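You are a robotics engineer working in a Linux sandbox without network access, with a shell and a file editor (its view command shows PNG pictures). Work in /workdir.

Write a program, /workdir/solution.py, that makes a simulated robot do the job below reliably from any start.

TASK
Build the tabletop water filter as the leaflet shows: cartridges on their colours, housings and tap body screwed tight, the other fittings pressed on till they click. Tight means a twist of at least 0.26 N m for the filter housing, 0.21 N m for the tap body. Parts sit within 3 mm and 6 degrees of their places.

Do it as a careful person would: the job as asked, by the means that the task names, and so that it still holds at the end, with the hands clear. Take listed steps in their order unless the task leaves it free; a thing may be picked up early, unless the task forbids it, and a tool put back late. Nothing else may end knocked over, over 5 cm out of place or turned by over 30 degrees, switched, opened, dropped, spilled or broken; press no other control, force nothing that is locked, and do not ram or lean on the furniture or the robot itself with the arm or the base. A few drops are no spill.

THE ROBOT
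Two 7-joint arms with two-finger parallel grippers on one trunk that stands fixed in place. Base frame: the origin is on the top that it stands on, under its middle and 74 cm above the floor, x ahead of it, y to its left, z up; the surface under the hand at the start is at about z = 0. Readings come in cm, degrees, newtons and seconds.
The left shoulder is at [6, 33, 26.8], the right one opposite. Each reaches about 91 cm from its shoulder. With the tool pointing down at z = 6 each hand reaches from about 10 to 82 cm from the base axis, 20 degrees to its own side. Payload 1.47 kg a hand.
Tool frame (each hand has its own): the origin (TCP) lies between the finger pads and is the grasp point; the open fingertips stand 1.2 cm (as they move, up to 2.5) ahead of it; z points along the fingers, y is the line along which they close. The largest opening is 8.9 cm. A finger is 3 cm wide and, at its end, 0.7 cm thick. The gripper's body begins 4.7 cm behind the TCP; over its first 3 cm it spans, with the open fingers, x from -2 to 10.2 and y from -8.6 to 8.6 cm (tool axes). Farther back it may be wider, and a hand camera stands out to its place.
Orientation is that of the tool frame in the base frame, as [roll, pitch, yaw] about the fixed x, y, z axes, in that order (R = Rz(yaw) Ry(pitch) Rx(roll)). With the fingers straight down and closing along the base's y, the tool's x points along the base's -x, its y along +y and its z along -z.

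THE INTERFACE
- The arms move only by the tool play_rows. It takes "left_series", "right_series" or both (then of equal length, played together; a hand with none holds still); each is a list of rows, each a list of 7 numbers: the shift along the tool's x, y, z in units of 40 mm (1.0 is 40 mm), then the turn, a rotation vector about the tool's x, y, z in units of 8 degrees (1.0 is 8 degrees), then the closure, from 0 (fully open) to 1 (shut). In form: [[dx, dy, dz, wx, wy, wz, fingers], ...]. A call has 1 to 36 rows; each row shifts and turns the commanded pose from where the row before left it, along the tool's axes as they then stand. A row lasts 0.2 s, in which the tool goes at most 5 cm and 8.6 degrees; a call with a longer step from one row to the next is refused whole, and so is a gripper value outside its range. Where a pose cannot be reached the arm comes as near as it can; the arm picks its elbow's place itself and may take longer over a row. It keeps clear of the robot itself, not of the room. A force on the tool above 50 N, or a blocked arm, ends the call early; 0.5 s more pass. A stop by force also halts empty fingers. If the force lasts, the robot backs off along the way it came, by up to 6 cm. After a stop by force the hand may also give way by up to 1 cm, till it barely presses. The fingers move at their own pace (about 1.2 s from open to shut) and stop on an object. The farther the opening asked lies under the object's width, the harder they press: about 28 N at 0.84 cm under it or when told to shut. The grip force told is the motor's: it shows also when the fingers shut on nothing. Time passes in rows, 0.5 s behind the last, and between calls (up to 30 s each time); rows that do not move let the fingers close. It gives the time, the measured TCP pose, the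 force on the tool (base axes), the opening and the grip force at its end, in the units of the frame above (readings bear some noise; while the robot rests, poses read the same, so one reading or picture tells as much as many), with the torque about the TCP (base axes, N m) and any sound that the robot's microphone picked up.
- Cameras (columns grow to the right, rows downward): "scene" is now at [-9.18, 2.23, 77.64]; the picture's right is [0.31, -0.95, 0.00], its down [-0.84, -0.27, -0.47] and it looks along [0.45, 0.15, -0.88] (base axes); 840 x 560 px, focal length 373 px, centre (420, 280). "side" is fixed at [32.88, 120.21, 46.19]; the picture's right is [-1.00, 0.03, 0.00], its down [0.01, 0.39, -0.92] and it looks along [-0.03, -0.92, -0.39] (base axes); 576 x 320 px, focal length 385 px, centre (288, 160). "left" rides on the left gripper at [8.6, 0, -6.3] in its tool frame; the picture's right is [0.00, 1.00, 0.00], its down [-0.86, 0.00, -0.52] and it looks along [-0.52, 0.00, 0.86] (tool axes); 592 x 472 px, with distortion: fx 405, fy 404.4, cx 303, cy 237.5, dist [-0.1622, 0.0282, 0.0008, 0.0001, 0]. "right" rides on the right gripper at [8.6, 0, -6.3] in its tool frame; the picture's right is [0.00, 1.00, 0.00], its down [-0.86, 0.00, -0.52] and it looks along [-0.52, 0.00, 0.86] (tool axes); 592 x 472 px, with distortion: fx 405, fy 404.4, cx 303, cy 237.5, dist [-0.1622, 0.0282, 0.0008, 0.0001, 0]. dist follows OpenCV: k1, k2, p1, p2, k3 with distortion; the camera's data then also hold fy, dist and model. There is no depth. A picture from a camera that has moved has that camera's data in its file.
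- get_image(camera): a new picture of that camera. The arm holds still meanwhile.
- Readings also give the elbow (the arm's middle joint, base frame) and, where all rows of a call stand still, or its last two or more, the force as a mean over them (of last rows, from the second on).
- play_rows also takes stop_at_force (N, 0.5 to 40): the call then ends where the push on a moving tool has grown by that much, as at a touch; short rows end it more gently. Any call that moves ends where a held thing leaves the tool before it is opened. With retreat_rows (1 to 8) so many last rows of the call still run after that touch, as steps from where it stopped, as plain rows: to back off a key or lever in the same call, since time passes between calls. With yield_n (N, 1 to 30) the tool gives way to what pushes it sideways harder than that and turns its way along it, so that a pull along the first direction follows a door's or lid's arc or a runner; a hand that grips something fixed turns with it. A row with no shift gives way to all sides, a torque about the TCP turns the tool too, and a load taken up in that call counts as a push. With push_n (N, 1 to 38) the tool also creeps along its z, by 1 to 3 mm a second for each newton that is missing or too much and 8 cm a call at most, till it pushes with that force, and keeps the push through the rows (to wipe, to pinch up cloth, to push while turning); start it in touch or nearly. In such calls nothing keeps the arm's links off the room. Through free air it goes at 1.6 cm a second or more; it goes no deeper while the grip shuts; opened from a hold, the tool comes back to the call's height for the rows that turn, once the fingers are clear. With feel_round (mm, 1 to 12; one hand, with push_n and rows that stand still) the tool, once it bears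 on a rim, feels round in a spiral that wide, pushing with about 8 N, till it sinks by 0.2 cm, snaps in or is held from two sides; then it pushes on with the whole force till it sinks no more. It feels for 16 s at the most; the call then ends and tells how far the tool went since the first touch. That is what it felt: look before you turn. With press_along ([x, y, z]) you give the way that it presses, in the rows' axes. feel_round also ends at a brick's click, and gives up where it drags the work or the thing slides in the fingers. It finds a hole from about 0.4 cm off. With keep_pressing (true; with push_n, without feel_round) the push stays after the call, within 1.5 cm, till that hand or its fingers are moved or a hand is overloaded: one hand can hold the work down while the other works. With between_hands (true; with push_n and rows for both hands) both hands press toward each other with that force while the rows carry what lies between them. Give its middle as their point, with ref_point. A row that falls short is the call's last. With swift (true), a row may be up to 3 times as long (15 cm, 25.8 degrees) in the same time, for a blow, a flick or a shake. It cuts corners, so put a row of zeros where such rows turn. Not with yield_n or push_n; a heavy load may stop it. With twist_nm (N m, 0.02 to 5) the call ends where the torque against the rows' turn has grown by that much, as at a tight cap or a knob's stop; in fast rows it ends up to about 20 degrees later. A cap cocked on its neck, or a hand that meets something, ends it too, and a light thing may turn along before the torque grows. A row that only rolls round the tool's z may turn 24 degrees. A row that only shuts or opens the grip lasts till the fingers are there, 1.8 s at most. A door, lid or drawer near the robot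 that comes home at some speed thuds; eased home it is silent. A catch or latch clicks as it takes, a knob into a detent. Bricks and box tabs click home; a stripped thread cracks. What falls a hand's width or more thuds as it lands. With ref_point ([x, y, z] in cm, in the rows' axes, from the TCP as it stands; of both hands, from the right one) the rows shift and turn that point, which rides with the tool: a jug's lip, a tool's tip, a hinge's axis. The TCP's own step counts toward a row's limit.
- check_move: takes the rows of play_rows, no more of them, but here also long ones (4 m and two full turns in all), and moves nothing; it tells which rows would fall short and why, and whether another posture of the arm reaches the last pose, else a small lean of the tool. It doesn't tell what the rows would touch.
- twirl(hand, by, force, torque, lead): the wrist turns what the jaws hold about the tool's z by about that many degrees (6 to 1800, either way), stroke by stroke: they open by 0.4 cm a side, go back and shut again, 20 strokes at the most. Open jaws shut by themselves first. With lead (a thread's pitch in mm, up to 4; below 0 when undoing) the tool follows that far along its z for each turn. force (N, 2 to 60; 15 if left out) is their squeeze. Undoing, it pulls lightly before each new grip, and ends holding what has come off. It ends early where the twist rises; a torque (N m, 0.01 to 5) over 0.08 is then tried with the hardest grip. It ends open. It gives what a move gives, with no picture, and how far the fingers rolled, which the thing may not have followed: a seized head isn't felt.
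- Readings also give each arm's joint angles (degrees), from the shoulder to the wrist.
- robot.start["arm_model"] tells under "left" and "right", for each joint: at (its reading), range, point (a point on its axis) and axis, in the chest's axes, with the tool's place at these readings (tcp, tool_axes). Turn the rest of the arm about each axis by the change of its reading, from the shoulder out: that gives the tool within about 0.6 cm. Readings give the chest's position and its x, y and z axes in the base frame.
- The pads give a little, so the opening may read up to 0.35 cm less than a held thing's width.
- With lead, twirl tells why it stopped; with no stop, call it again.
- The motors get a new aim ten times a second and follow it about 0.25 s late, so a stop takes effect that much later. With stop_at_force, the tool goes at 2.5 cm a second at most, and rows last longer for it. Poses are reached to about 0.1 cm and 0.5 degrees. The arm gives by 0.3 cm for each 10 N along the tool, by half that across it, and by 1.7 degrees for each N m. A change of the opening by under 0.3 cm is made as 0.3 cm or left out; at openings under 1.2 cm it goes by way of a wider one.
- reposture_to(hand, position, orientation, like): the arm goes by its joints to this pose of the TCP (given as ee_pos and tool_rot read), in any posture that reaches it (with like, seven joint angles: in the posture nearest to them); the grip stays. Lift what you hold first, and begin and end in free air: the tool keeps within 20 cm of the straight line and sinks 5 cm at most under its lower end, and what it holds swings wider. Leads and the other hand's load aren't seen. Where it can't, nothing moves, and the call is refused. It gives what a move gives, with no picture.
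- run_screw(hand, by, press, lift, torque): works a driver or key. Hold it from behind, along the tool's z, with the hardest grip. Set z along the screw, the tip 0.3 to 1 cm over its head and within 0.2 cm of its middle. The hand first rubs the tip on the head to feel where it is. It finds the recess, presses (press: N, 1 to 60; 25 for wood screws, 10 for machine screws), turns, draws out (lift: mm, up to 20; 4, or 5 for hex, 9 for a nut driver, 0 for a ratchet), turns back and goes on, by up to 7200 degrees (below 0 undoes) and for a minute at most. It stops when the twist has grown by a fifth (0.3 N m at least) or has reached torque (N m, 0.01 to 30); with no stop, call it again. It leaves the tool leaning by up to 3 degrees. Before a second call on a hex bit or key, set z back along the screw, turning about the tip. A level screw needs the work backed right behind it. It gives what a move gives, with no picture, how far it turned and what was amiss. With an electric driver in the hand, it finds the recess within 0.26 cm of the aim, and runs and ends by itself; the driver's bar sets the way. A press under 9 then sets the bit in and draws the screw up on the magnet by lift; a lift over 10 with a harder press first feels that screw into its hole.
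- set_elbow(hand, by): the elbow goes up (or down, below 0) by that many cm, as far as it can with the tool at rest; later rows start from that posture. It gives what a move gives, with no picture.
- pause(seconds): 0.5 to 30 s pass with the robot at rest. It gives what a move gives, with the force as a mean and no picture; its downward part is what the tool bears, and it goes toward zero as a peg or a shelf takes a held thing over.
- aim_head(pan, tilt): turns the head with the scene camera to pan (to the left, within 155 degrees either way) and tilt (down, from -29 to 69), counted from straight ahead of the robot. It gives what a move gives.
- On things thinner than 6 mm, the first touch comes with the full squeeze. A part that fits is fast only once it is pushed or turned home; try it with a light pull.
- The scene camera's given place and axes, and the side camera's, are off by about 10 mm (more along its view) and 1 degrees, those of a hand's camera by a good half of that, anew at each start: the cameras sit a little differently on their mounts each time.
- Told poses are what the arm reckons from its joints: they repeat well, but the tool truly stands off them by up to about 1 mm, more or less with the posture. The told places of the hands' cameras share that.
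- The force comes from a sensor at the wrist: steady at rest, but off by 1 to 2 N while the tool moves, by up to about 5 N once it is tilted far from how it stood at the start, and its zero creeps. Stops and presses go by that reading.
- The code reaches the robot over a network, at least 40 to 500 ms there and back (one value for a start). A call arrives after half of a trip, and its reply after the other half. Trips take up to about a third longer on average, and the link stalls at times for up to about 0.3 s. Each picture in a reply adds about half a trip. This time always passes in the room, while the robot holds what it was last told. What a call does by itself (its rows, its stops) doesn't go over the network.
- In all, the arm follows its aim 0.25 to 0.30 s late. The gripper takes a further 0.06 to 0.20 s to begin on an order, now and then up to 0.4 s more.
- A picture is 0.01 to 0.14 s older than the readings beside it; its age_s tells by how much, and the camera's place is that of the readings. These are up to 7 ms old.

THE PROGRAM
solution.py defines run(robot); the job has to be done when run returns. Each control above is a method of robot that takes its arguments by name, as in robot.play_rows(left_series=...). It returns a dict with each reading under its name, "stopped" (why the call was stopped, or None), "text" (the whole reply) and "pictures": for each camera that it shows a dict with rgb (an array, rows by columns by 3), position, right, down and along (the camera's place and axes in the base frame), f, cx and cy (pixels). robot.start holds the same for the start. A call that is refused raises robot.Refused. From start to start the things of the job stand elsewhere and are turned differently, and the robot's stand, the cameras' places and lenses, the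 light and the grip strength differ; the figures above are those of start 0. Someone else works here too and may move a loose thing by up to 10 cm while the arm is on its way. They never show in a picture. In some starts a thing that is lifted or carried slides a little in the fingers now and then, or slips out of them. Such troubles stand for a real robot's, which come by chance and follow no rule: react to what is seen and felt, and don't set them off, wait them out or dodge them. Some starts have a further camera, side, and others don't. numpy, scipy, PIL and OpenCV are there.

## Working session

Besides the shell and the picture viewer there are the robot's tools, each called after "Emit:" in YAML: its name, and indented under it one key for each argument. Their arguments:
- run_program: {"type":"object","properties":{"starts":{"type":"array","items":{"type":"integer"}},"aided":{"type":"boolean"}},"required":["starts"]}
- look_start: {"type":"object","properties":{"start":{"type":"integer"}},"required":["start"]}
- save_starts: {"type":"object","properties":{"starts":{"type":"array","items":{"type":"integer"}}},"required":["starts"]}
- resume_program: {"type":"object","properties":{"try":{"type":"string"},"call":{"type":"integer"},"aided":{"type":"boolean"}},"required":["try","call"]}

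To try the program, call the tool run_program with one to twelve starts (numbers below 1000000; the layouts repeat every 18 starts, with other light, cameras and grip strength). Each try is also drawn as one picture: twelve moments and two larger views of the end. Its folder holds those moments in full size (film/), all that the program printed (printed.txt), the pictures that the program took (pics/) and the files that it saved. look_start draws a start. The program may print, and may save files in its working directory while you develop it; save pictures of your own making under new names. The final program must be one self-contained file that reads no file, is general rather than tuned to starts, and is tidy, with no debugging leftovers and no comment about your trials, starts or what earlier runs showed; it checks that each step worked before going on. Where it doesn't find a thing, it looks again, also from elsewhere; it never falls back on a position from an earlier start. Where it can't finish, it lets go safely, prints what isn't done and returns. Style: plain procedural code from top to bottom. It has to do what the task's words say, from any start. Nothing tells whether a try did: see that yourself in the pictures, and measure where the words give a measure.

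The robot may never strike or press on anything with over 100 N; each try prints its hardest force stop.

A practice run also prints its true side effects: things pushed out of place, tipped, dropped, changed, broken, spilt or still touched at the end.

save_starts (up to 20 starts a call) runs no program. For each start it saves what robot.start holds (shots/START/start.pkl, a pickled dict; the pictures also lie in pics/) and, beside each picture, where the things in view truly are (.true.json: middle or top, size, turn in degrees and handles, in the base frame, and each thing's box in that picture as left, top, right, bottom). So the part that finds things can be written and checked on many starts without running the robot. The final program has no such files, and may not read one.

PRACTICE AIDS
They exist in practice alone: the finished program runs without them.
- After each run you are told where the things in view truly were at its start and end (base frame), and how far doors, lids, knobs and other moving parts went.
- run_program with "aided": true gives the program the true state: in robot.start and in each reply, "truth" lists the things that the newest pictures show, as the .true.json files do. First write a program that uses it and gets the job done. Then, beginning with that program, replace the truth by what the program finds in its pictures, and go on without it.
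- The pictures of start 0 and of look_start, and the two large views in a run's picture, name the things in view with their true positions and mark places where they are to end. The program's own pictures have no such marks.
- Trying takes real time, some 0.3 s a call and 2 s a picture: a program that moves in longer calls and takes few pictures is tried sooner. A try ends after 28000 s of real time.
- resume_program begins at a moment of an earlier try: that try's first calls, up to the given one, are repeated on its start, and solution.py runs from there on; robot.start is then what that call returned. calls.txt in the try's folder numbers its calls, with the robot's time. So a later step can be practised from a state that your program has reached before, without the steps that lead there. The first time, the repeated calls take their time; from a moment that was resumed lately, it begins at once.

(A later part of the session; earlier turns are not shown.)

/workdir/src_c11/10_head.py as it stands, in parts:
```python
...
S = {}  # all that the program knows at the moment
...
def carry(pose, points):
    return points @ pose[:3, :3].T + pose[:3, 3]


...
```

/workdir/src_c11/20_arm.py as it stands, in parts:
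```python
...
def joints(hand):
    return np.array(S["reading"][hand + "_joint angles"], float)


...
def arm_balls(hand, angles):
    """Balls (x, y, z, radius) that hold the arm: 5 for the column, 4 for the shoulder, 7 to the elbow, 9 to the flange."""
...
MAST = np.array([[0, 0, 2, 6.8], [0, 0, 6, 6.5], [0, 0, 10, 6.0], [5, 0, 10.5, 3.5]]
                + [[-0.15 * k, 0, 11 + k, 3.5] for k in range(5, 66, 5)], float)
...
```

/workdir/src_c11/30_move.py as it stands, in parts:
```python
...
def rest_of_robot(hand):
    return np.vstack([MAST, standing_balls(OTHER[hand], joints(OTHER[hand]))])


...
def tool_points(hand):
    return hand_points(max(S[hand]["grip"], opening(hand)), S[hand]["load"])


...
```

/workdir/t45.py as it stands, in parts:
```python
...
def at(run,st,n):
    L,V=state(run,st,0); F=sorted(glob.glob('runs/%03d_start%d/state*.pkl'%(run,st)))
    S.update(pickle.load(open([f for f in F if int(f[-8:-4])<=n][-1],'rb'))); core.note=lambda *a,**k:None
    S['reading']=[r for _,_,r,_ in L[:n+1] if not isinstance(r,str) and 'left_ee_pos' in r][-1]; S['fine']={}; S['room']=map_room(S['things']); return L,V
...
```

```bash
cd /workdir; cat src/75_survey.py src/80_handle.py
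```

```text
# ---------------------------------------------------------------- taking stock

COUNTS = {kind: 3 if kind in ("ring", "housing") else 1 for kind in LOOKS if kind != "base"}
FAIR, GOOD = 0.36, 0.47  # the least quality of a fit that counts as a find, and that ends a search early


def lookout(hand, around, distance=40, height=40, tilt=18):
    return from_polar(hand, [SIDE[hand] * around, distance, height, 0, 0, 0]) @ turn((0, 1, 0), tilt)


def lookouts():
    """Two rounds of further (hand, pose) places from which the table is seen."""
    return [[(hand, lookout(hand, around, distance, height, tilt)) for hand in HANDS for around in arounds]
            for arounds, distance, height, tilt in (((-40, 0, 40, 80), 48, 30, 10), ((-70, -20, 20, 60, 120), 32, 28, 0))]


def visit(hand, pose):
    """The picture from a place, in a list that is empty if the hand cannot get there."""
    with suppress(Trouble):
        travel(hand, pose)
        return [look(hand)]
    return []


def views_of(hand):
    return [view for view in S["views"] if view["hand"] == hand]


def spout_on_peg(views):
    """The quality and pose of the spout where it stands on its tray."""
    tray = next(thing for thing in S["things"] if thing["kind"] == "peg tray")
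    pose, quality, _ = settle("spout", tray["pose"] @ shift(*PEGS[0], 0.5), views, [], (12, 8, 4, 2), 0.01)
    return 1.2 * quality, pose


def find_missing(views, fallen, least):
    """Looks in the views for the things whose places are not known; returns the kinds that are still missing."""
    for kind, count in COUNTS.items():
        lacking = count - sum(thing["kind"] == kind for thing in S["things"])
        if lacking:
            finds = [spout_on_peg(views)] if kind == "spout" else []
            for table in (LOOKS, FALLEN)[:1 + fallen] if fallen or kind != "spout" else ():
                finds += search(kind, table[kind], views, S["things"], lacking, fallen) if kind in table else []
            note("finds", kind, [(quality, middle(SHAPES[kind], pose), pose[2, 2]) for quality, pose in finds]) if fallen else None
            S["things"] += [{"kind": kind, "pose": at_rest(kind, pose)}
                            for quality, pose in best_apart(SHAPES[kind], finds)[:lacking] if quality > least]
    return [kind for kind, count in COUNTS.items() if sum(thing["kind"] == kind for thing in S["things"]) < count]


def survey():
    """Looks over the table, calibrates both hand cameras on the base, and finds the things."""
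    x = GROUND[..., 0].astype(np.float32)
    S["table"] = (x > -10) & (x < 75)
    S["furniture"] = cv2.resize(np.where(x > 74, 200, np.clip((x - 45) * 1.45, 0, 29)), MAP_SHAPE[::-1])
    S["room"] = map_room([])
    for hand, around in (("right", 110), ("left", -55), ("left", 0), ("left", 55), ("left", 110),
                         ("right", -55), ("right", 0), ("right", 55)):
        visit(hand, lookout(hand, around))
    for hand in HANDS:
        learn_cast(hand, views_of(hand), GROUND[(np.abs(x - 28) < 22) & (np.abs(GROUND[..., 1]) < 40)], WOOD)
    finds = search("base", LOOKS["base"], S["views"], [])
    for places in lookouts():
        finds = finds or search("base", LOOKS["base"], look_from(places), [])
    if not finds:
        raise Trouble("the filter's base was not found")
    base = finds[0][1]
    for hand in ("right", "left"):
        for yaw in (-110, 0, 110):
            visit(hand, pointing_down((*base[:2, 3], 21), bearing(base[:3, 3] - S[hand]["points"][1]) + yaw))
        base, quality = calibrate(hand, views_of(hand), base)
        learn_cast(hand, views_of(hand), carry(base, np.linspace((-15, -2, TOP), (5, -2, TOP), 40)), 1)
        note("calibrated", hand, quality, finds[0][0])
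        visit(hand, lookout(hand, 50, 50, 40, 8))
        park(hand)
    S["base"] = {"kind": "base", "pose": base}
    S["things"] = [S["base"]]
    learn_room(S["views"], base)
    find_missing(S["views"], False, FAIR)


def look_from(places):
    """Takes a picture from each (hand, pose) that can be reached."""
    views = []
    for hand, pose in places:
        park(OTHER[hand])
        S[hand]["grip"] = FULL_OPEN
        views += visit(hand, pose) if free_way(hand, pose, MARGINS[:1]) else []
    return views


def over(hand, point, yaw):
    """A place from which the hand's camera looks down on a point; yaw counts from the arm's own direction."""
    place = polar(hand, pointing_down(point + 4 * heading(bearing(point - S[hand]["points"][1]) + yaw), 0))
    return hand, from_polar(hand, [place[0], np.clip(place[1], 30, 62), 25, 0, 0, yaw])


def seek(kind, hand=None, point=None):
    """Looks for a missing thing: round the point where it was last, then all over the table from two heights."""
    S["searches"] += 1
    S["room"], views, rounds = map_room(S["things"]), [], lookouts()
    if hand:
        rounds = [[over(hand, point, yaw) for yaw in (-50, 50)],
                  [over(hand, point + 10 * heading(yaw), yaw - 120) for yaw in (0, 120, 240)]] + rounds
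    for places in rounds:
        views += look_from(places)
        if kind not in find_missing(views, True, FAIR if places is rounds[-1] else GOOD):
            return

# ---------------------------------------------------------------- taking a thing

GIVE = np.array([[0.025, 0, 0.016], [0, 0.011, 0], [0.016, 0, 0.05]])  # of the tool in cm per N: outward, across, up


def set_grip(hand, width):
    S[hand]["grip"] = width
    command("play_rows", **{hand + "_series": rows_through(np.eye(4), [np.eye(4)], width)})


def rise(hand, height):
    play(hand, line(tool(hand), raised(tool(hand), height)))


def lower(hand, aim, newtons, slow=1.0, slant=UP):
    """Goes over the aim and down to it, slowly on the last stretch, till a touch; returns how far it stays above it."""
    height = max(tool(hand)[2, 3] - aim[2, 3], 0)
    over, near = raised(aim, height, slant), raised(aim, min(slow, height), slant)
    play(hand, line(tool(hand), over) + line(over, near, 0.5) + line(near, aim, 0.2), stop_at_force=newtons)
    return tool(hand)[2, 3] - aim[2, 3]


def give(hand, force):
    """The shift that takes this force off a tool that bears on something."""
    outward = turn(UP, bearing(tool(hand)[:3, 3] - S[hand]["points"][1]))[:3, :3]
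    return outward @ GIVE @ outward.T @ force


def holds_it(way):
    return max(way["width"] - (0.75 if way["width"] < 1 else 0.45), 0.1) < opening(way["hand"]) < way["width"] + 0.35


def take(thing, way):
    """Looks at a thing from just above it, and grips it."""
    hand, kind, grasp, others = way["hand"], thing["kind"], way["grasp"], others_than(thing)
    park(OTHER[hand])
    S["busy"], S[hand]["grip"] = hand, way["width"] + 2 * way["gap"]
    travel(hand, hover_pose(kind, thing["pose"], way))
    if abs(opening(hand) - S[hand]["grip"]) > 0.35:
        set_grip(hand, S[hand]["grip"])
    view = look(hand)
    level, tipped = (best_variant(kind, thing["pose"], [view], others, (20, 10, 5, 3), 0.3, slack) for slack in (0.3, 4))
    quality, pose = tipped if tipped[0] > 1.15 * level[0] else level
    pose = settle(kind, at_rest(kind, pose), [view], others, (3, 2), 0.03, 0.3)[0]
    note("see", kind, quality, inverse(thing["pose"]) @ pose, view=view, pose=pose)
    if quality < FAIR - 0.05 * S["searches"]:
        raise Lost("the %s is not where it was" % kind)
    change, thing["pose"] = inverse(thing["pose"]) @ pose, pose
    S["room"] = map_room(others)
    blocked = all(crowding(raised(pose @ grasp, ease), way["width"], way["gap"] - ease, S["room"], own_map(kind, pose)) is None
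                  for ease in (0, 0.15))
    if blocked or np.linalg.norm(change[:3, 3]) > 2 or np.linalg.norm(turn_vector(change)) > 15:
        raise Moved("the %s lies differently" % kind)
    beyond = 0.25 if kind == "ring" else 0
    tare(hand)
    short = lower(hand, raised(pose @ grasp, -beyond), 6, 0.6, way["slant"]) - beyond
    note("down", kind, short, inverse(pose @ grasp) @ tool(hand), S["reading"]["stopped"])
    if short > (0.15 if kind in DROPPED else 0.4):
        raise Trouble("the fingers met something beside the %s" % kind)
    if felt(hand)[2] > 2:
        play(hand, [shift(*give(hand, felt(hand)[:3] - UP)) @ tool(hand)])
        note("eased", felt(hand), inverse(pose @ grasp) @ tool(hand))
    held = inverse(grasp) @ inverse(pose) @ raised(pose, -short, way["slant"])
    set_grip(hand, 0)
    note("grip", kind, opening(hand), S["reading"][hand + "_gripper_force"])
    if not holds_it(way):
        raise Trouble("the fingers did not get the %s" % kind)
    hold(hand, kind, held)


def hold(hand, kind, held):
    """Keeps the pose of a thing in the tool's frame."""
    S[hand]["held"], S[hand]["load"] = held, carry(held, SHAPES[kind]["points"][::3])


def find_in_hand(view, kind, way):
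    """Finds how the thing sits in the fingers; returns whether it has slid."""
    hand, form, sights = way["hand"], SHAPES[kind], [(view, open_part(view))]
    pads, pose = tool(hand) @ shift(0, 0, fingertip(way["width"]) - 1), tool(hand) @ S[hand]["held"]
    firm, loose = [0.12, 0.05, 0.05, 0.4, 0.6, 2], [0.3, 0.05, 0.3, 0.7, 4, 3]
    if kind == "ring":
        firm, loose = [0.25, 0.25, 0.08, 3, 3, 3], [0.3, 0.25, 0.3, 4, 4, 3]
    best, quality, _ = refine(sights, form, pose, pads, firm, (12, 7, 4, 2, 2))
    downs = [-UP, pads[:3, 2]][:1 + (lean(pads) > 20)]
    slid = [refine(sights, form, shift(*down * far) @ pads @ turn((0, 1, 0), angle) @ inverse(pads) @ pose, pads, loose, (12, 5))
            for down in downs for far in (0, 0.5, 1, 1.5) for angle in (0, -8, 8, -16, 16)]
    other, other_quality, _ = refine(sights, form, max(slid, key=lambda fit: fit[1])[0], pads, loose, (4, 2, 2))
    note("held", kind, quality, inverse(pads) @ best @ inverse(pose) @ pads, "|", other_quality, inverse(pads) @ other @ inverse(pose) @ pads, view=view, pose=other if other_quality > 1.15 * quality + 0.02 else best)
    if other_quality > 1.15 * quality + 0.02:
        best = other
    hold(hand, kind, inverse(tool(hand)) @ best)
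    change = inverse(pose) @ best
    return np.linalg.norm(change[:3, 3]) > 0.5 or np.linalg.norm(turn_vector(change)) > 5


def find_base(view, way):
    """Fits the base anew, and moves the way's goal and all that is mounted with it; returns whether it has shifted."""
    base, form, axes = S["base"]["pose"], SHAPES["base"], shift(*way["goal"][:3, 3])
    sights = [(view, open_part(view, hiders(view, "base", base, S["things"])))]
    pose, quality, _ = refine(sights, form, base, axes, [0.3, 0.3, 0.1, 0.05, 0.05, 1], (10, 5, 3, 2))
    shown = pick(sights[0][1], project(view, before(view, base), outline(view, form, before(view, base))[0])).sum()
    for doubt, offsets in ((0.4, [(0, 0)]), (0.25, product((-8, -4, 0, 4, 8), repeat=2))):
        if quality < doubt and shown > 40:
            wide = max((refine(sights, form, shift(x, y, 0) @ base, axes, [2, 2, 0.1, 0.05, 0.05, 6], (50, 30, 16, 8, 4, 2))
                        for x, y in offsets), key=lambda fit: fit[1])
            pose, quality = wide[:2] if wide[1] > max(1.3 * quality, 0.38) else (pose, quality)
    change, goal = pose @ inverse(base), way["goal"]
    note("base", "base", quality, shown, inverse(goal) @ change @ goal, view=view if quality < 0.45 else None, pose=pose)
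    way["goal"], S["base"]["pose"] = change @ goal, pose
    for thing in S["things"]:
        if thing.get("mounted"):
            thing["pose"] = change @ thing["pose"]
    return np.linalg.norm((way["goal"] - goal)[:3, 3]) > 0.6


# ---------------------------------------------------------------- putting it down

PRESSED = ("mineral cartridge", "flow knob", "gauge", "orange elbow", "red elbow", "spout")
FLIMSY = ("ring", "tap washer", "drip well", "drip grid")  # a push would tip these in the fingers
TRIALS = ((0, 0), (-0.17, 0), (0.17, 0), (-0.08, 0.15), (0.08, -0.15), (0.08, 0.15), (-0.08, -0.15), (-0.34, 0), (0.34, 0))


def aim_of(kind, way):
    """The tool's pose for letting the thing go."""
    way["grasp"] = inverse(S[way["hand"]]["held"])
    return release_pose(kind, way["goal"], way) @ way["grasp"]


def bring(thing, way, height):
    """Carries the thing to that height over its goal, and there sees where exactly both are."""
    hand, kind = way["hand"], thing["kind"]
    for _ in range(3):
        travel(hand, raised(aim_of(kind, way), height))
        if not sight(thing, way):
            return
        if crowding(raised(aim_of(kind, way), 0.5), way["width"], 0.2, S["room"], EMPTY["near"]) is None:
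            raise Trouble("the %s has slid in the fingers" % kind)


def sight(thing, way):
    """Takes a picture of the held thing over its goal; returns whether either has shifted."""
    hand = way["hand"]
    if opening(hand) < way["width"] / 8:
        raise Lost("the %s has slipped out" % thing["kind"])
    view = look(hand)
    slid = find_in_hand(view, thing["kind"], way)
    thing["pose"] = tool(hand) @ S[hand]["held"]
    if way["final"] and find_base(view, way):
        S["room"] = map_room(others_than(thing))
        return True
    return slid


def let_go(thing, way):
    hand = way["hand"]
    thing["pose"] = at_rest(thing["kind"], tool(hand) @ S[hand]["held"])
    S[hand]["load"] = None
    if not S[hand]["grip"]:
        set_grip(hand, max(opening(hand), way["width"]) + 0.6)
    rise(hand, 7)


def comes_free(thing, way):
    """Lifts the held thing with a light pull; returns whether it came. One that sits fast is left where it is."""
    hand = way["hand"]
    if not play(hand, line(tool(hand), raised(tool(hand), 1.2), 0.15), stop_at_force=10):
        return True
    let_go(thing, way)
    if thing["kind"] not in PRESSED:
        raise Halt("the %s is stuck" % thing["kind"])
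    thing["mounted"] = True
    return False


def set_down(thing, way):
    """Leaves the thing at a free spot."""
    bring(thing, way, 2.5)
    short = lower(way["hand"], raised(aim_of(thing["kind"], way), -0.4), 4) - 0.4
    note("set", thing["kind"], short)
    if short > 0.5:
        raise Trouble("the spot for the %s is not free" % thing["kind"])
    let_go(thing, way)


def clicked():
    return "snap" in S["heard"] or "click" in S["heard"]


def push(hand, forces, floor=-np.inf):
    """Pushes straight down with one force after the other, till a click or the floor is reached; then lets up."""
    start, sent = tool(hand), np.zeros(3)
    for newtons in forces:
        lacking = felt(hand)[:3] - newtons * UP
        if clicked() or tool(hand)[2, 3] < floor:
            break
        if lacking[2] < -1.5:
            step = give(hand, lacking)
            play(hand, [shift(*step) @ tool(hand)] * 2)
            sent += step
            note("push", newtons, felt(hand)[:3], (tool(hand) - start)[:3, 3], S["heard"])
    play(hand, [shift(*((tool(hand) - start)[:3, 3] - sent)) @ tool(hand)])


def insert(thing, way):
    """Brings the thing onto its seat, as far as it goes with a light push; where it catches, tries round about."""
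    hand, kind = way["hand"], thing["kind"]
    entry, beyond = ENTRY[kind], 0 if kind in DROPPED else 0.3
    limit = entry + 0.35 if kind in SCREWED else np.clip(entry - 0.5, 0.3, 0.75)
    bring(thing, way, hover_height(kind, way))
    tare(hand)
    if kind == "housing" and (lower(hand, raised(aim_of(kind, way), entry + 2), 5, 0) > 0.5 or sight(thing, way)):
        raise Trouble("the housing does not go over its cartridge")
    aim = aim_of(kind, way)
    for offset in TRIALS:
        offset = turn(UP, bearing(aim[:3, 0]))[:3, :3] @ (*offset, -beyond)
        short = lower(hand, shift(*offset) @ aim, 3.5, entry + beyond + 0.3) - beyond
        note("touch", kind, short, turn(UP, -bearing(aim[:3, 0]))[:2, :2] @ (tool(hand)[:2, 3] - aim[:2, 3]), felt(hand), S["heard"])
        if short > entry + 0.6:
            break
        for forces in ((6,), (11,) * 4) if kind not in FLIMSY else ((2.5,),):
            if short > limit and not clicked():
                push(hand, forces, aim[2, 3] + limit - 0.1)
                short = lower(hand, raised(tool(hand), aim[2, 3] - beyond - tool(hand)[2, 3]), 3.5, 3) - beyond
                note("felt", kind, short, turn(UP, -bearing(aim[:3, 0]))[:2, :2] @ (tool(hand)[:2, 3] - aim[:2, 3]), S["heard"])
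        if short < limit or clicked():
            return
        rise(hand, entry + 0.4 - short)
    raise Trouble("the %s does not go onto its seat" % kind)


def about(point, degrees):
    """The pose that turns about the upright through a point."""
    return placed(*point, degrees) @ shift(*-point)


def free_turn(hand, pose, width, sense):
    """How far the upright tool can turn from the pose, to the left (1) or to the right (-1), up to 280 degrees."""
    angles, others = joints(hand), rest_of_robot(hand)
    angles[6] += roll_sense(hand) * turn_vector(inverse(tool(hand)) @ pose)[2]
    for angle in range(10, 281, 10):
        angles[6] -= roll_sense(hand) * sense * 10
        if (abs(angles[6]) > ROLL_LIMIT - 8 or not is_clear(hand, angles, hand_points(width), others, S["room"])
                or crowding(pose @ turn(UP, -sense * angle), width, 0.45, S["room"], EMPTY["near"]) is None):
            return angle - 10
    return 280


def roll_rows(degrees, pace, width):
    """Rows that roll the tool about its own axis."""
    count = int(abs(degrees) / pace) + 1
    return rows_through(np.eye(4), [turn(UP, degrees * (k + 1) / count) for k in range(count)], width)


def tighten(hand, twist):
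    """Turns on in small steps; returns whether the thing then bears the twist with some to spare."""
    start = tool(hand)
    while felt(hand)[5] < 1.2 * twist and turn_vector(inverse(start) @ tool(hand))[2] < 15:
        step = np.clip(5 * (1.5 * twist - felt(hand)[5]), 0.7, 2)
        check_free(hand, play(hand, [tool(hand) @ turn(UP, step)] * 2))
        note("twist", felt(hand)[5], bearing(tool(hand)[:3, 0]), S["heard"])
    return felt(hand)[5] > 1.1 * twist


def stroke(hand, kind, width, height, axis, pace):
    """Turns the held thing as far as there is room, pressing lightly; returns the angle, and whether the twist rose."""
    start, guard = tool(hand), {"push_n": 5, "twist_nm": 1.3 * SCREWED[kind]}
    span = max(free_turn(hand, pointing_down((*start[:2, 3], height), bearing(start[:3, 0])), width, -1), 20)
    if axis is None:
        stopped = command("play_rows", **{hand + "_series": roll_rows(span, pace, 0)}, **guard)["stopped"]
    else:
        stopped = play(hand, [about(axis, -angle) @ start for angle in np.linspace(0, span, int(span / 8.4) + 2)[1:]], **guard)
    return (bearing(start[:3, 0]) - bearing(tool(hand)[:3, 0]) + 20) % 360 - 20, stopped or felt(hand)[5] > SCREWED[kind]


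def grip_anew(hand, width, height, axis):
    """Opens, rolls back and grips again: upright on the axis if that is given, or else giving way to a side force."""
    aside = give(hand, felt(hand)[:3] * (0.5, 0.5, 0))
    set_grip(hand, width + 0.9)
    pose = shift(*aside[:2], height - tool(hand)[2, 3]) @ tool(hand)
    pose = pose if axis is None else pointing_down((*axis[:2], height), bearing(pose[:3, 0]))
    rows = rows_through(tool(hand), line(tool(hand), pose), width + 0.9)
    rows += roll_rows(-free_turn(hand, pose, width, 1), 23.9, width + 0.9) + roll_rows(0, 1, width + 0.9)
    S[hand]["grip"] = 0
    command("play_rows", **{hand + "_series": rows + roll_rows(0, 1, 0)})


def screw(thing, way):
    """Screws the thing on, stroke by stroke, watching that it sinks; once it is tight, opens and rolls back."""
    hand, kind, width = way["hand"], thing["kind"], way["width"]
    axis, height = (tool(hand) @ S[hand]["held"])[:3, 3], way["goal"][2, 3] + way["tips"] + fingertip(width) + 0.1
    turned, sunk, first_roll = 0, 0, joints(hand)[6]
    while turned < min(400 + 4000 * sunk, 2200):
        start = tool(hand)
        angle, stiff = stroke(hand, kind, width, height, axis, 23.9 if turned < 470 else 8.4)
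        turned, sunk = turned + max(angle, 20), sunk + start[2, 3] - tool(hand)[2, 3]
        note("stroke", kind, angle, turned, sunk, (tool(hand) - start)[:3, 3], felt(hand), bool(stiff))
        if stiff and tighten(hand, SCREWED[kind]):
            if sunk < 0.3:
                raise Trouble("the %s has jammed on its thread" % kind)
            set_grip(hand, width + 0.9)
            rows = roll_rows((first_roll - joints(hand)[6]) * roll_sense(hand), 23.9, width + 0.9)
            return check_free(hand, command("play_rows", **{hand + "_series": rows})["stopped"])
        grip_anew(hand, width, height, axis)
        axis = None
    raise Trouble("the %s does not come tight" % kind)


def touch(thing, way, point):
    """Sets the shut fingertips of the better placed hand on a point of a thing in its place; returns that hand."""
    kind, S["deadline"] = thing["kind"], np.inf
    best = next(ways_to_take(kind, shift(*point), touches(kind), S["room"], [], EMPTY["near"]), None)
    if best is None:
        raise Trouble("no fingertip gets at the %s" % kind)
    hand = way["hand"] = S["busy"] = best["hand"]
    aim, S[hand]["grip"] = shift(*point) @ best["grasp"], 0
    park(OTHER[hand])
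    travel(hand, raised(aim, 2.5, best["slant"]))
    set_grip(hand, 0)
    tare(hand)
    short = lower(hand, raised(aim, -0.4), 4, 1.8, best["slant"]) - 0.4
    note("bear", kind, hand, short, lean(aim))
    return hand


def press_home(thing, way):
    """Presses on the top of a fitting with the fingertips, harder than a grip can."""
    top = way["goal"][:3, 3] + SHAPES[thing["kind"]]["points"][:, 2].max() * UP
    hand = touch(thing, way, top)
    push(hand, (12, 22, 30, 36), top[2] - 1.5)
    rise(hand, 7)


def wipe_down(thing, way):
    """Wipes outward the side on which a ring has caught on its socket, so that it drops."""
    high_side = heading(bearing(-thing["pose"][:3, 2]))
    hand = touch(thing, way, way["goal"][:3, 3] + 2.5 * high_side + 1.5 * UP)
    play(hand, [raised(tool(hand), -0.4)] * 2)
    note("wipe", felt(hand))
    play(hand, [shift(*(0.45 * high_side)) @ tool(hand)] * 3)
    rise(hand, 7)


def seen_on_seat(view, kind, goal, others):
    """The pose in which a picture shows a thing that was left on its seat: home, too high, or caught on one side."""
    form, height = SHAPES.get("seated " + kind, SHAPES[kind]), ENTRY[kind] or 1.25
    socket = [(SHAPES["socket"], goal)] if kind == "ring" else []
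    sights = [(view, open_part(view, hiders(view, kind, goal, others) + socket))]
    guesses = [goal, raised(goal, 0.6)] + [
        goal @ shift(*(0.15 * heading(side) + height / 2 * UP)) @ turn(heading(side - 90), 10.5 * height)
        for side in range(0, 360, 45) if kind in FLIMSY]
    fits = [refine(sights, form, guess, guess, [0.15, 0.15, 0.3, 2, 2, 8], (10, 6, 4, 2, 2)) for guess in guesses]
    return max(fits, key=lambda fit: fit[1] * (1.1 if fit is fits[0] else 1))[:2]


def in_place(thing, way):
    """Whether a picture shows the thing in its place; keeps where it is seen."""
    kind, view = thing["kind"], look(way["hand"])
    thing["pose"] = way["goal"]
    find_base(view, way)
    thing["pose"], quality = seen_on_seat(view, kind, way["goal"], others_than(thing))
    off = inverse(way["goal"]) @ thing["pose"]
    note("after", kind, quality, off, "true", true_rel(_TN.get(kind, kind), way["goal"]), view=view, pose=thing["pose"])
    return (quality > 0.2 and np.linalg.norm(off[:2, 3]) < 0.35 and off[2, 3] < max(0.35, 0.7 * ENTRY[kind])
            and np.linalg.norm(turn_vector(off)[:2]) < 4.5)


def fit(thing, way):
    """Puts the held thing in its place, and makes sure that it is there."""
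    hand, kind, S["heard"] = way["hand"], thing["kind"], ""
    insert(thing, way)
    if kind in PRESSED:
        push(hand, (11, 17, 17, 22, 22, 26, 26))
    if kind in SCREWED:
        screw(thing, way)
    let_go(thing, way)
    if kind in PRESSED and kind != "spout" and not clicked():
        press_home(thing, way)
    seated = in_place(thing, way)
    for _ in range(4):
        if kind == "ring" and not seated:
            wipe_down(thing, way)
            seated = in_place(thing, way)
    if not (clicked() if kind in PRESSED else seated or kind in SCREWED):
        raise Trouble("the %s does not sit right" % kind)
    thing.update(pose=way["goal"], mounted=True)
```

```bash
cd /workdir; cat src/90_job.py x/full.py dev.py; cat t24.py t45.py
```

```text
# ---------------------------------------------------------------- the job

def on_deck(at, height=0.0):
    return shift(*at, DECK + height)


STEPS = ([("ring", on_deck(at)) for at in SOCKETS.values()]
         + [(colour + " cartridge", on_deck(at)) for colour, at in SOCKETS.items()]
         + [("housing", on_deck(at, 0.45)) for at in SOCKETS.values()]
         + [("tap washer", on_deck(STUD)), ("drip well", on_deck(WELL_FRAME)), ("mineral cartridge", on_deck(STUBS["pink"])),
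            ("drip grid", on_deck(WELL_FRAME, 0.35)), ("tap body", on_deck(STUD, 0.6)),
            ("flow knob", on_deck(STUBS["blue"])), ("orange elbow", on_deck(STUBS["orange"])),
            ("red elbow", on_deck(STUBS["red"])), ("gauge", on_deck(STUBS["grey"])), ("spout", on_deck(STUD, 5.6))])


def loose(kind):
    return [thing for thing in S["things"] if thing["kind"] == kind and not thing.get("mounted")]


def choose(kind, goal, banned):
    """A loose thing of the kind, and the way for its next move. If there is none, the things are looked for anew."""
    for anew in (False, True):
        if anew:
            doubtful = loose(kind)
            S["things"] = [thing for thing in S["things"] if not any(thing is other for other in doubtful)]
            seek(kind)
        astray = [thing for thing in loose(kind) if np.linalg.norm((thing["pose"] - goal)[:2, 3]) < 4]
        candidates = astray or sorted(loose(kind), key=lambda thing: not upright(thing["pose"]))
        for bans, thing in product((banned, [])[:1 + bool(banned)], candidates):
            way = plan(thing, goal, bans)
            if way:
                return thing, way
    raise Trouble("no hand finds a way to move the %s" % kind if loose(kind) else "no %s was found" % kind)


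def free_hand(thing, way):
    """Leaves the hand empty and clear, with what it held standing at a free spot."""
    hand, kind = way["hand"], thing["kind"]
    if S[hand]["load"] is None:
        if opening(hand) < way["width"] + 0.4:
            set_grip(hand, way["width"] + 2 * way["gap"])
        return rise(hand, np.clip(lacking_height(tool(hand), tool_points(hand), map_room(S["things"]), 0), 0, 12))
    if not comes_free(thing, way):
        return
    rise(hand, 10 if kind == "housing" and way["final"] else 3)
    way["grasp"], rest = inverse(S[hand]["held"]), way["goal"]
    rest = shift(*-middle(SHAPES[kind], rest)[:2], -lowest(kind, rest)) @ rest
    for S["margin"] in MARGINS[:2]:
        for aside in list(islice(ways_aside(kind, rest, way, hand, tool(hand)[:3, 3] * (1, 1, 0), S["room"]), 0, 20, 2)):
            with suppress(Trouble):
                return set_down(thing, aside)
    raise Trouble("there is no free spot for it")


def move(thing, way, banned):
    """Makes one move of a thing. If that fails, the hand is freed and the hold is not tried again."""
    places = [(way["hand"], thing["pose"] @ way["grasp"])]
    try:
        take(thing, way)
        places.append((way["hand"], way["goal"] @ way["grasp"]))
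        if DECK in supports(thing["kind"], thing["pose"][:3, 3]) and not comes_free(thing, way):
            return
        if way["final"]:
            fit(thing, way)
        else:
            set_down(thing, way)
    except Trouble as trouble:
        note("TROUBLE", trouble, said())
        banned += places
        free_hand(thing, way)


def mount(kind, place):
    """Puts a thing of the kind in its place on the base, by way of free spots where it has to be gripped anew."""
    banned, S["searches"] = [], 0
    for _ in range(12):
        thing, way = choose(kind, S["base"]["pose"] @ place, banned)
        hand, S["room"] = way["hand"], map_room(S["things"])
        note("PLAN", kind, hand, way["final"], lean(thing["pose"] @ way["grasp"]), lean(way["goal"] @ way["grasp"]), way["width"], way["gap"], thing["pose"][:3, 3])
        try:
            move(thing, way, banned)
        except Moved as trouble:
            note("MOVED", trouble)
            continue
        except Lost as trouble:
            note("LOST", trouble, said())
            last = thing["pose"] if S[hand]["load"] is None else tool(hand) @ S[hand]["held"]
            S["things"], S[hand]["load"] = others_than(thing), None
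            seek(kind, hand, middle(SHAPES[kind], last))
        if thing.get("mounted"):
            return
    raise Trouble("it did not go on in many tries")


def withdraw():
    """Sets down whatever is still held, and takes both arms out of the way."""
    for hand in sorted(HANDS, key=lambda hand: hand != S["busy"]):
        with suppress(Trouble, Lost, Halt):
            if S[hand]["load"] is not None:
                lower(hand, raised(tool(hand), -tool(hand)[2, 3]), 4, 0)
                S[hand]["load"] = None
                set_grip(hand, opening(hand) + 0.8)
                rise(hand, 10)
            S["room"] = map_room(S["things"])
            park(hand)


def run(robot):
    S.clear()
    S.update(robot=robot, reading=robot.start, views=[], fine={}, things=[], heard="", busy=None, bumps=0)
    learn_arms(robot.start)
    steps = list(STEPS)
    try:
        survey()
        while steps:
            mount(*steps[0])
            steps.pop(0)
    except (Trouble, Lost, Halt) as trouble:
        print("Stopped, because %s. Not done: %s." % (trouble, ", ".join(kind for kind, _ in steps)))
    withdraw()
def _start(robot):
    robot=_Rec(robot); S.clear(); S.update(robot=robot,reading=robot.start,views=[],fine={},heard='',searches=0,busy=None,things=[],bumps=0)
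    return robot
def _steps(which):
    for k in which:
        kind,loc=STEPS[k]; S['step']=k; S['cap']=min(S['reading']['t']+330,LIMIT); save_state()
        try: mount(kind,loc)
        except Exception as e:
            note('ERROR',kind,repr(e),_tb.format_exc()[-400:] if not isinstance(e,Trouble) else '',said()); print('ERR',kind,repr(e)[:60])
            if any(S[h]['load'] is not None for h in HANDS) or S['bumps'] or S['reading']['t']>LIMIT: return
    S['cap']=1e9; withdraw()
def run(robot):
    t0=_tm.time(); robot=_start(robot); learn_arms(robot.start)
    survey(); note('things',[t['kind'][:5] for t in S['things']])
    S['things']+=[{'kind':STEPS[k][0],'pose':S['base']['pose']@STEPS[k][1],'mounted':True} for k in GHOST.get(_ST,[])]
    _steps(WHICH.get(_ST,range(len(STEPS))))
    print(round(S['reading']['t']),round(_tm.time()-t0),round(_tm.process_time()))
LIMIT=1550
GHOST={37:[6,7,8],49:[6,7,8]}
WHICH={37:[9,10,12,13,18],49:[15,16,17,14]}

# ---- development recorder
import pickle as _pk, time as _tm, os as _os, traceback as _tb
_ST=int(_os.getcwd().split('start')[-1].split('_')[0]) if 'start' in _os.getcwd() else -1
class _Rec:
    def __init__(s, robot):
        s._r=robot; s.start=robot.start; s.Refused=robot.Refused; s.n=0; s.f=open('log.pkl','wb'); _pk.dump(('start',{},robot.start,0),s.f); s.t=_tm.process_time(); s.truth=None
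    def __getattr__(s, name):
        def f(**kw):
            cpu=_tm.process_time()-s.t
            if S['reading']['t']>S.get('cap',1e9): S['cap']=1e9; raise TimeoutError('cap')
            try: r=getattr(s._r,name)(**kw)
            except s.Refused as e:
                _pk.dump((name,kw,str(e),cpu),s.f); s.f.flush(); s.n+=1; s.t=_tm.process_time(); raise
            r['wall']=_tm.time(); _pk.dump((name,kw,r,cpu),s.f); s.f.flush(); s.n+=1; s.t=_tm.process_time()
            if name=='get_image': s.truth=r.get('truth')
            return r
        return f
def _fmt(a):
    if isinstance(a,np.ndarray) and a.shape==(4,4): a=np.r_[a[:3,3],turn_vector(a)]
    if isinstance(a,(np.ndarray,list,tuple)): return '['+' '.join(_fmt(x) for x in a)+']'
    if isinstance(a,(float,np.floating)): return ('%.2f'%a).replace('-0.00','0').replace('0.00','0') if abs(a)<10 else '%.1f'%a
    return str(a)
def note(*a,view=None,pose=None):
    n=getattr(S['robot'],'n',0)
    open('notes.txt','a').write('%d %.0f '%(n,S['reading']['t'])+' '.join(_fmt(x) for x in a)+'\n')
    if view is not None:
        q=project(view,before(view,pose),outline(view,SHAPES[a[1]],before(view,pose),400)[0]); im=view['image'][...,::-1].copy()
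        for p in q: cv2.circle(im,tuple(np.round(p*8).astype(int)),3,(0,255,0),-1,cv2.LINE_AA,3)
        _os.makedirs('o',exist_ok=True); cv2.imwrite('o/%04d_%s.jpg'%(n,a[0]),cv2.rotate(im,cv2.ROTATE_180),[1,88])
def save_state():
    _pk.dump({k:v for k,v in S.items() if k not in('robot','views','room','reading')},open('state%04d.pkl'%S['robot'].n,'wb'))
def said():
    t=S['reading']['text']; return ' / '.join(l for l in t.split('\n') if not l.startswith(('left_','right_','chest','head','t:')))[:400]
def true_rel(name,goal):
    T=[t for t in S['robot'].truth or [] if t['name']==name]
    if not T: return None
    t=min(T,key=lambda t:np.linalg.norm(np.array(t['centre'][:2])-goal[:2,3])); return np.r_[np.array(t['centre'][:2])-goal[:2,3],t['foot_top_z'][0]-TOP,t['tilt'],t['yaw']]
_TN={'housing':'filter housing','ring':'sealing ring','gauge':'pressure gauge'}
from dv import *
import sys
run,st,a,b=map(int,sys.argv[1:5]); L=lg.load(run,st)
for i in range(a,b+1):
    n,kw,r,cpu=L[i]
    if isinstance(r,str): print(i,n,'REFUSED',r[:200]); continue
    h=kw.get('hand') or kw.get('camera') or ('left' if 'left_series' in kw else 'right')
    if n=='get_image': print(i,n,h); continue
    rows=kw.get(h+'_series',[])
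    print(i,n,h,'%.1f'%r['t'],len(rows),'rows',{k:v for k,v in kw.items() if not k.endswith('series') and k not in('hand','position','orientation','like')},r[h+'_ee_pos'],r[h+'_tool_rot'],'F',r[h+'_contact_force'],'op',r[h+'_opening'],r[h+'_gripper_force'],r.get('heard') or '',(r['stopped'] or '')[:70])
    if len(sys.argv)>5: print(np.array(rows)[:8])
from dv import *
import glob
def at(run,st,n):
    L,V=state(run,st,0); F=sorted(glob.glob('runs/%03d_start%d/state*.pkl'%(run,st)))
    S.update(pickle.load(open([f for f in F if int(f[-8:-4])<=n][-1],'rb'))); core.note=lambda *a,**k:None
    S['reading']=[r for _,_,r,_ in L[:n+1] if not isinstance(r,str) and 'left_ee_pos' in r][-1]; S['fine']={}; S['room']=map_room(S['things']); return L,V
if __name__=='__main__':
    L,V=at(14,31,181); print(L[182][2]['text'][-600:]); print(joints('left'),joints('right'),S['park'],S['margin'])
    for n in (181,182):
        S['reading']=[r for _,_,r,_ in L[:n+1] if 'left_ee_pos' in r][-1]; S['margin']=0
        pose,balls=arm_balls('right',joints('right')); others=rest_of_robot('right'); P=tool_points('right'); skin=carry(pose,P)
        d=np.linalg.norm(skin[:,None]-others[:,:3],axis=2)-others[:,3]; i,j=np.unravel_index(d.argmin(),d.shape); print(n,pose[:3,3].round(1),'skin %.1f %s o%d'%(d.min(),P[i].round(1),j-len(MAST)),others[j].round(1))
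        d=np.linalg.norm(balls[9:,None,:3]-others[:,:3],axis=2)-balls[9:,3:]-others[:,3]; i,j=np.unravel_index(d.argmin(),d.shape); print('  ball %.1f b%d o%d'%(d.min(),i+9,j-len(MAST)),others[j].round(1),balls[i+9].round(1))
    choose_park(115)
    for m in MARGINS:
        w=free_way('right',park_pose('right'),(m,)); print(m,w and ([p[:3,3].round(1) for p in w[0]],len(w[1])))
```

```bash
cd /workdir; python3 t24.py 15 49 133 143; cat > t60.py <<'E'
from t45 import *
L,V=at(15,49,137)
for n in (137,138,139,140,141,142,143):
    r=L[n][2]
    if isinstance(r,str) or 'left_ee_pos' not in r: continue
    S['reading']=r; S['margin']=(0,0)
    print(n,L[n][0],joints('left'),joints('right'),r['left_ee_pos'],r['right_ee_pos'],r['left_elbow'],r['right_elbow'])
    pose,balls=arm_balls('left',joints('left')); others=rest_of_robot('left'); P=tool_points('left'); skin=carry(pose,P)
    d=np.linalg.norm(skin[:,None]-others[:,:3],axis=2)-others[:,3]; i,j=np.unravel_index(d.argmin(),d.shape); print('  skin %.1f %s o%d'%(d.min(),P[i].round(1),j-len(MAST)),others[j].round(1))
    d=np.linalg.norm(balls[:,None,:3]-others[:,:3],axis=2)-balls[:,3:]-others[:,3]; i,j=np.unravel_index(d.argmin(),d.shape); print('  ball %.1f b%d o%d'%(d.min(),i,j-len(MAST)),others[j].round(1),balls[i].round(1))
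E
python3 t60.py
```

```text
133 play_rows right 277.5 2 rows {} [18.64, 28.55, 7.9] [179.5, -0.5, -140.7] F [1.6, 1.3, 13.6] op 1.76 27.9 snap 
134 play_rows right 278.4 1 rows {} [18.64, 28.56, 7.9] [179.6, -0.5, -140.8] F [1.6, 2.3, -0.2] op 1.76 27.6  
135 play_rows right 279.9 1 rows {} [18.59, 28.56, 7.98] [179.7, -0.5, -140.7] F [0.0, 0.3, 0.1] op 2.44 0.0  
136 play_rows right 281.0 2 rows {} [18.55, 28.52, 14.89] [179.7, -0.5, -140.7] F [0.0, 0.1, -0.4] op 2.44 0.0  
137 get_image right
138 play_rows left 284.1 9 rows {} [-25.19, 60.81, 43.98] [-179.7, 0.3, 138.5] F [0.2, 0.2, -0.5] op 3.36 0.0  stopped in row 6 (left hand): the arm was blocked (arm near the other 
139 play_rows right 285.8 1 rows {} [18.54, 28.57, 14.93] [179.7, -0.5, -140.7] F [0.0, 0.2, -0.1] op 5.64 0.0  
140 play_rows right 286.8 1 rows {} [18.54, 28.57, 14.93] [179.7, -0.5, -140.7] F [0.0, 0.1, -0.1] op 5.64 0.1  
141 play_rows left 288.6 5 rows {} [-25.05, 60.95, 43.97] [-179.8, 0.3, 138.3] F [-0.1, 0.9, -0.5] op 3.36 0.0  stopped in row 2 (left hand): the arm was blocked (arm near the other 
142 play_rows right 289.6 1 rows {} [18.54, 28.57, 14.93] [179.7, -0.5, -140.7] F [0.0, 0.4, 0.0] op 5.64 0.0  
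143 play_rows left 291.4 5 rows {} [-25.14, 60.88, 43.96] [-179.8, 0.2, 138.4] F [-0.4, -0.3, -0.7] op 3.36 0.0  stopped in row 1 (left hand): the arm was blocked (arm near the other 
138 play_rows [-139.9   -7.5    1.6   90.    -0.1   97.8    0.1] [  75.7   35.2    3.5   80.9   -1.6   64.2 -140. ] [-25.19, 60.81, 43.98] [18.57, 28.57, 14.94] [5.09, 34.0, 56.48] [10.91, -12.41, 47.71]
  skin 46.7 [ -5.5   1.4 -10.5] o22 [18.9 28.6 39.9  4.4]
  ball -1.1 b4 o26 [15.5 32.4 20.   4. ] [ 6.  33.  22.3  6.9]
139 play_rows [-140.1   -7.5    1.3   90.     0.    97.8    0. ] [  75.7   35.2    3.6   80.9   -1.6   64.2 -140. ] [-25.45, 60.52, 43.98] [18.54, 28.57, 14.93] [4.99, 33.98, 56.51] [10.91, -12.41, 47.71]
  skin 46.7 [ -5.5   1.4 -10.5] o22 [18.8 28.6 39.9  4.4]
  ball -1.2 b4 o26 [15.4 32.5 20.   4. ] [ 6.  33.  22.3  6.9]
140 play_rows [-140.1   -7.5    1.3   90.     0.    97.8    0. ] [  75.7   35.2    3.6   80.9   -1.6   64.2 -140. ] [-25.45, 60.52, 43.98] [18.54, 28.57, 14.93] [4.99, 33.98, 56.51] [10.91, -12.41, 47.71]
  skin 46.7 [ -5.5   1.4 -10.5] o22 [18.8 28.6 39.9  4.4]
  ball -1.2 b4 o26 [15.4 32.5 20.   4. ] [ 6.  33.  22.3  6.9]
141 play_rows [-138.9   -7.6    0.8   90.1   -0.1   97.8    0.2] [  75.7   35.2    3.6   80.9   -1.6   64.2 -140. ] [-25.05, 60.95, 43.97] [18.54, 28.57, 14.93] [5.02, 33.91, 56.5] [10.91, -12.41, 47.71]
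  skin 46.6 [ -5.5   1.4 -10.5] o22 [18.8 28.6 39.9  4.4]
  ball -1.2 b4 o26 [15.4 32.5 20.   4. ] [ 6.  33.  22.3  6.9]
142 play_rows [-139.    -7.5    0.6   90.    -0.1   97.7    0.2] [  75.7   35.2    3.6   80.9   -1.6   64.2 -140. ] [-25.23, 60.79, 43.95] [18.54, 28.57, 14.93] [5.02, 33.91, 56.5] [10.91, -12.41, 47.71]
  skin 46.7 [ -5.5   1.4 -10.5] o22 [18.8 28.6 39.9  4.4]
  ball -1.2 b4 o26 [15.4 32.5 20.   4. ] [ 6.  33.  22.3  6.9]
143 play_rows [-138.5   -7.6    0.4   90.1   -0.1   97.7    0.3] [  75.7   35.2    3.6   80.9   -1.6   64.2 -140. ] [-25.14, 60.88, 43.96] [18.54, 28.57, 14.93] [5.02, 33.91, 56.5] [10.91, -12.41, 47.71]
  skin 46.6 [ -5.5   1.4 -10.5] o22 [18.8 28.6 39.9  4.4]
  ball -1.2 b4 o26 [15.4 32.5 20.   4. ] [ 6.  33.  22.3  6.9]
```

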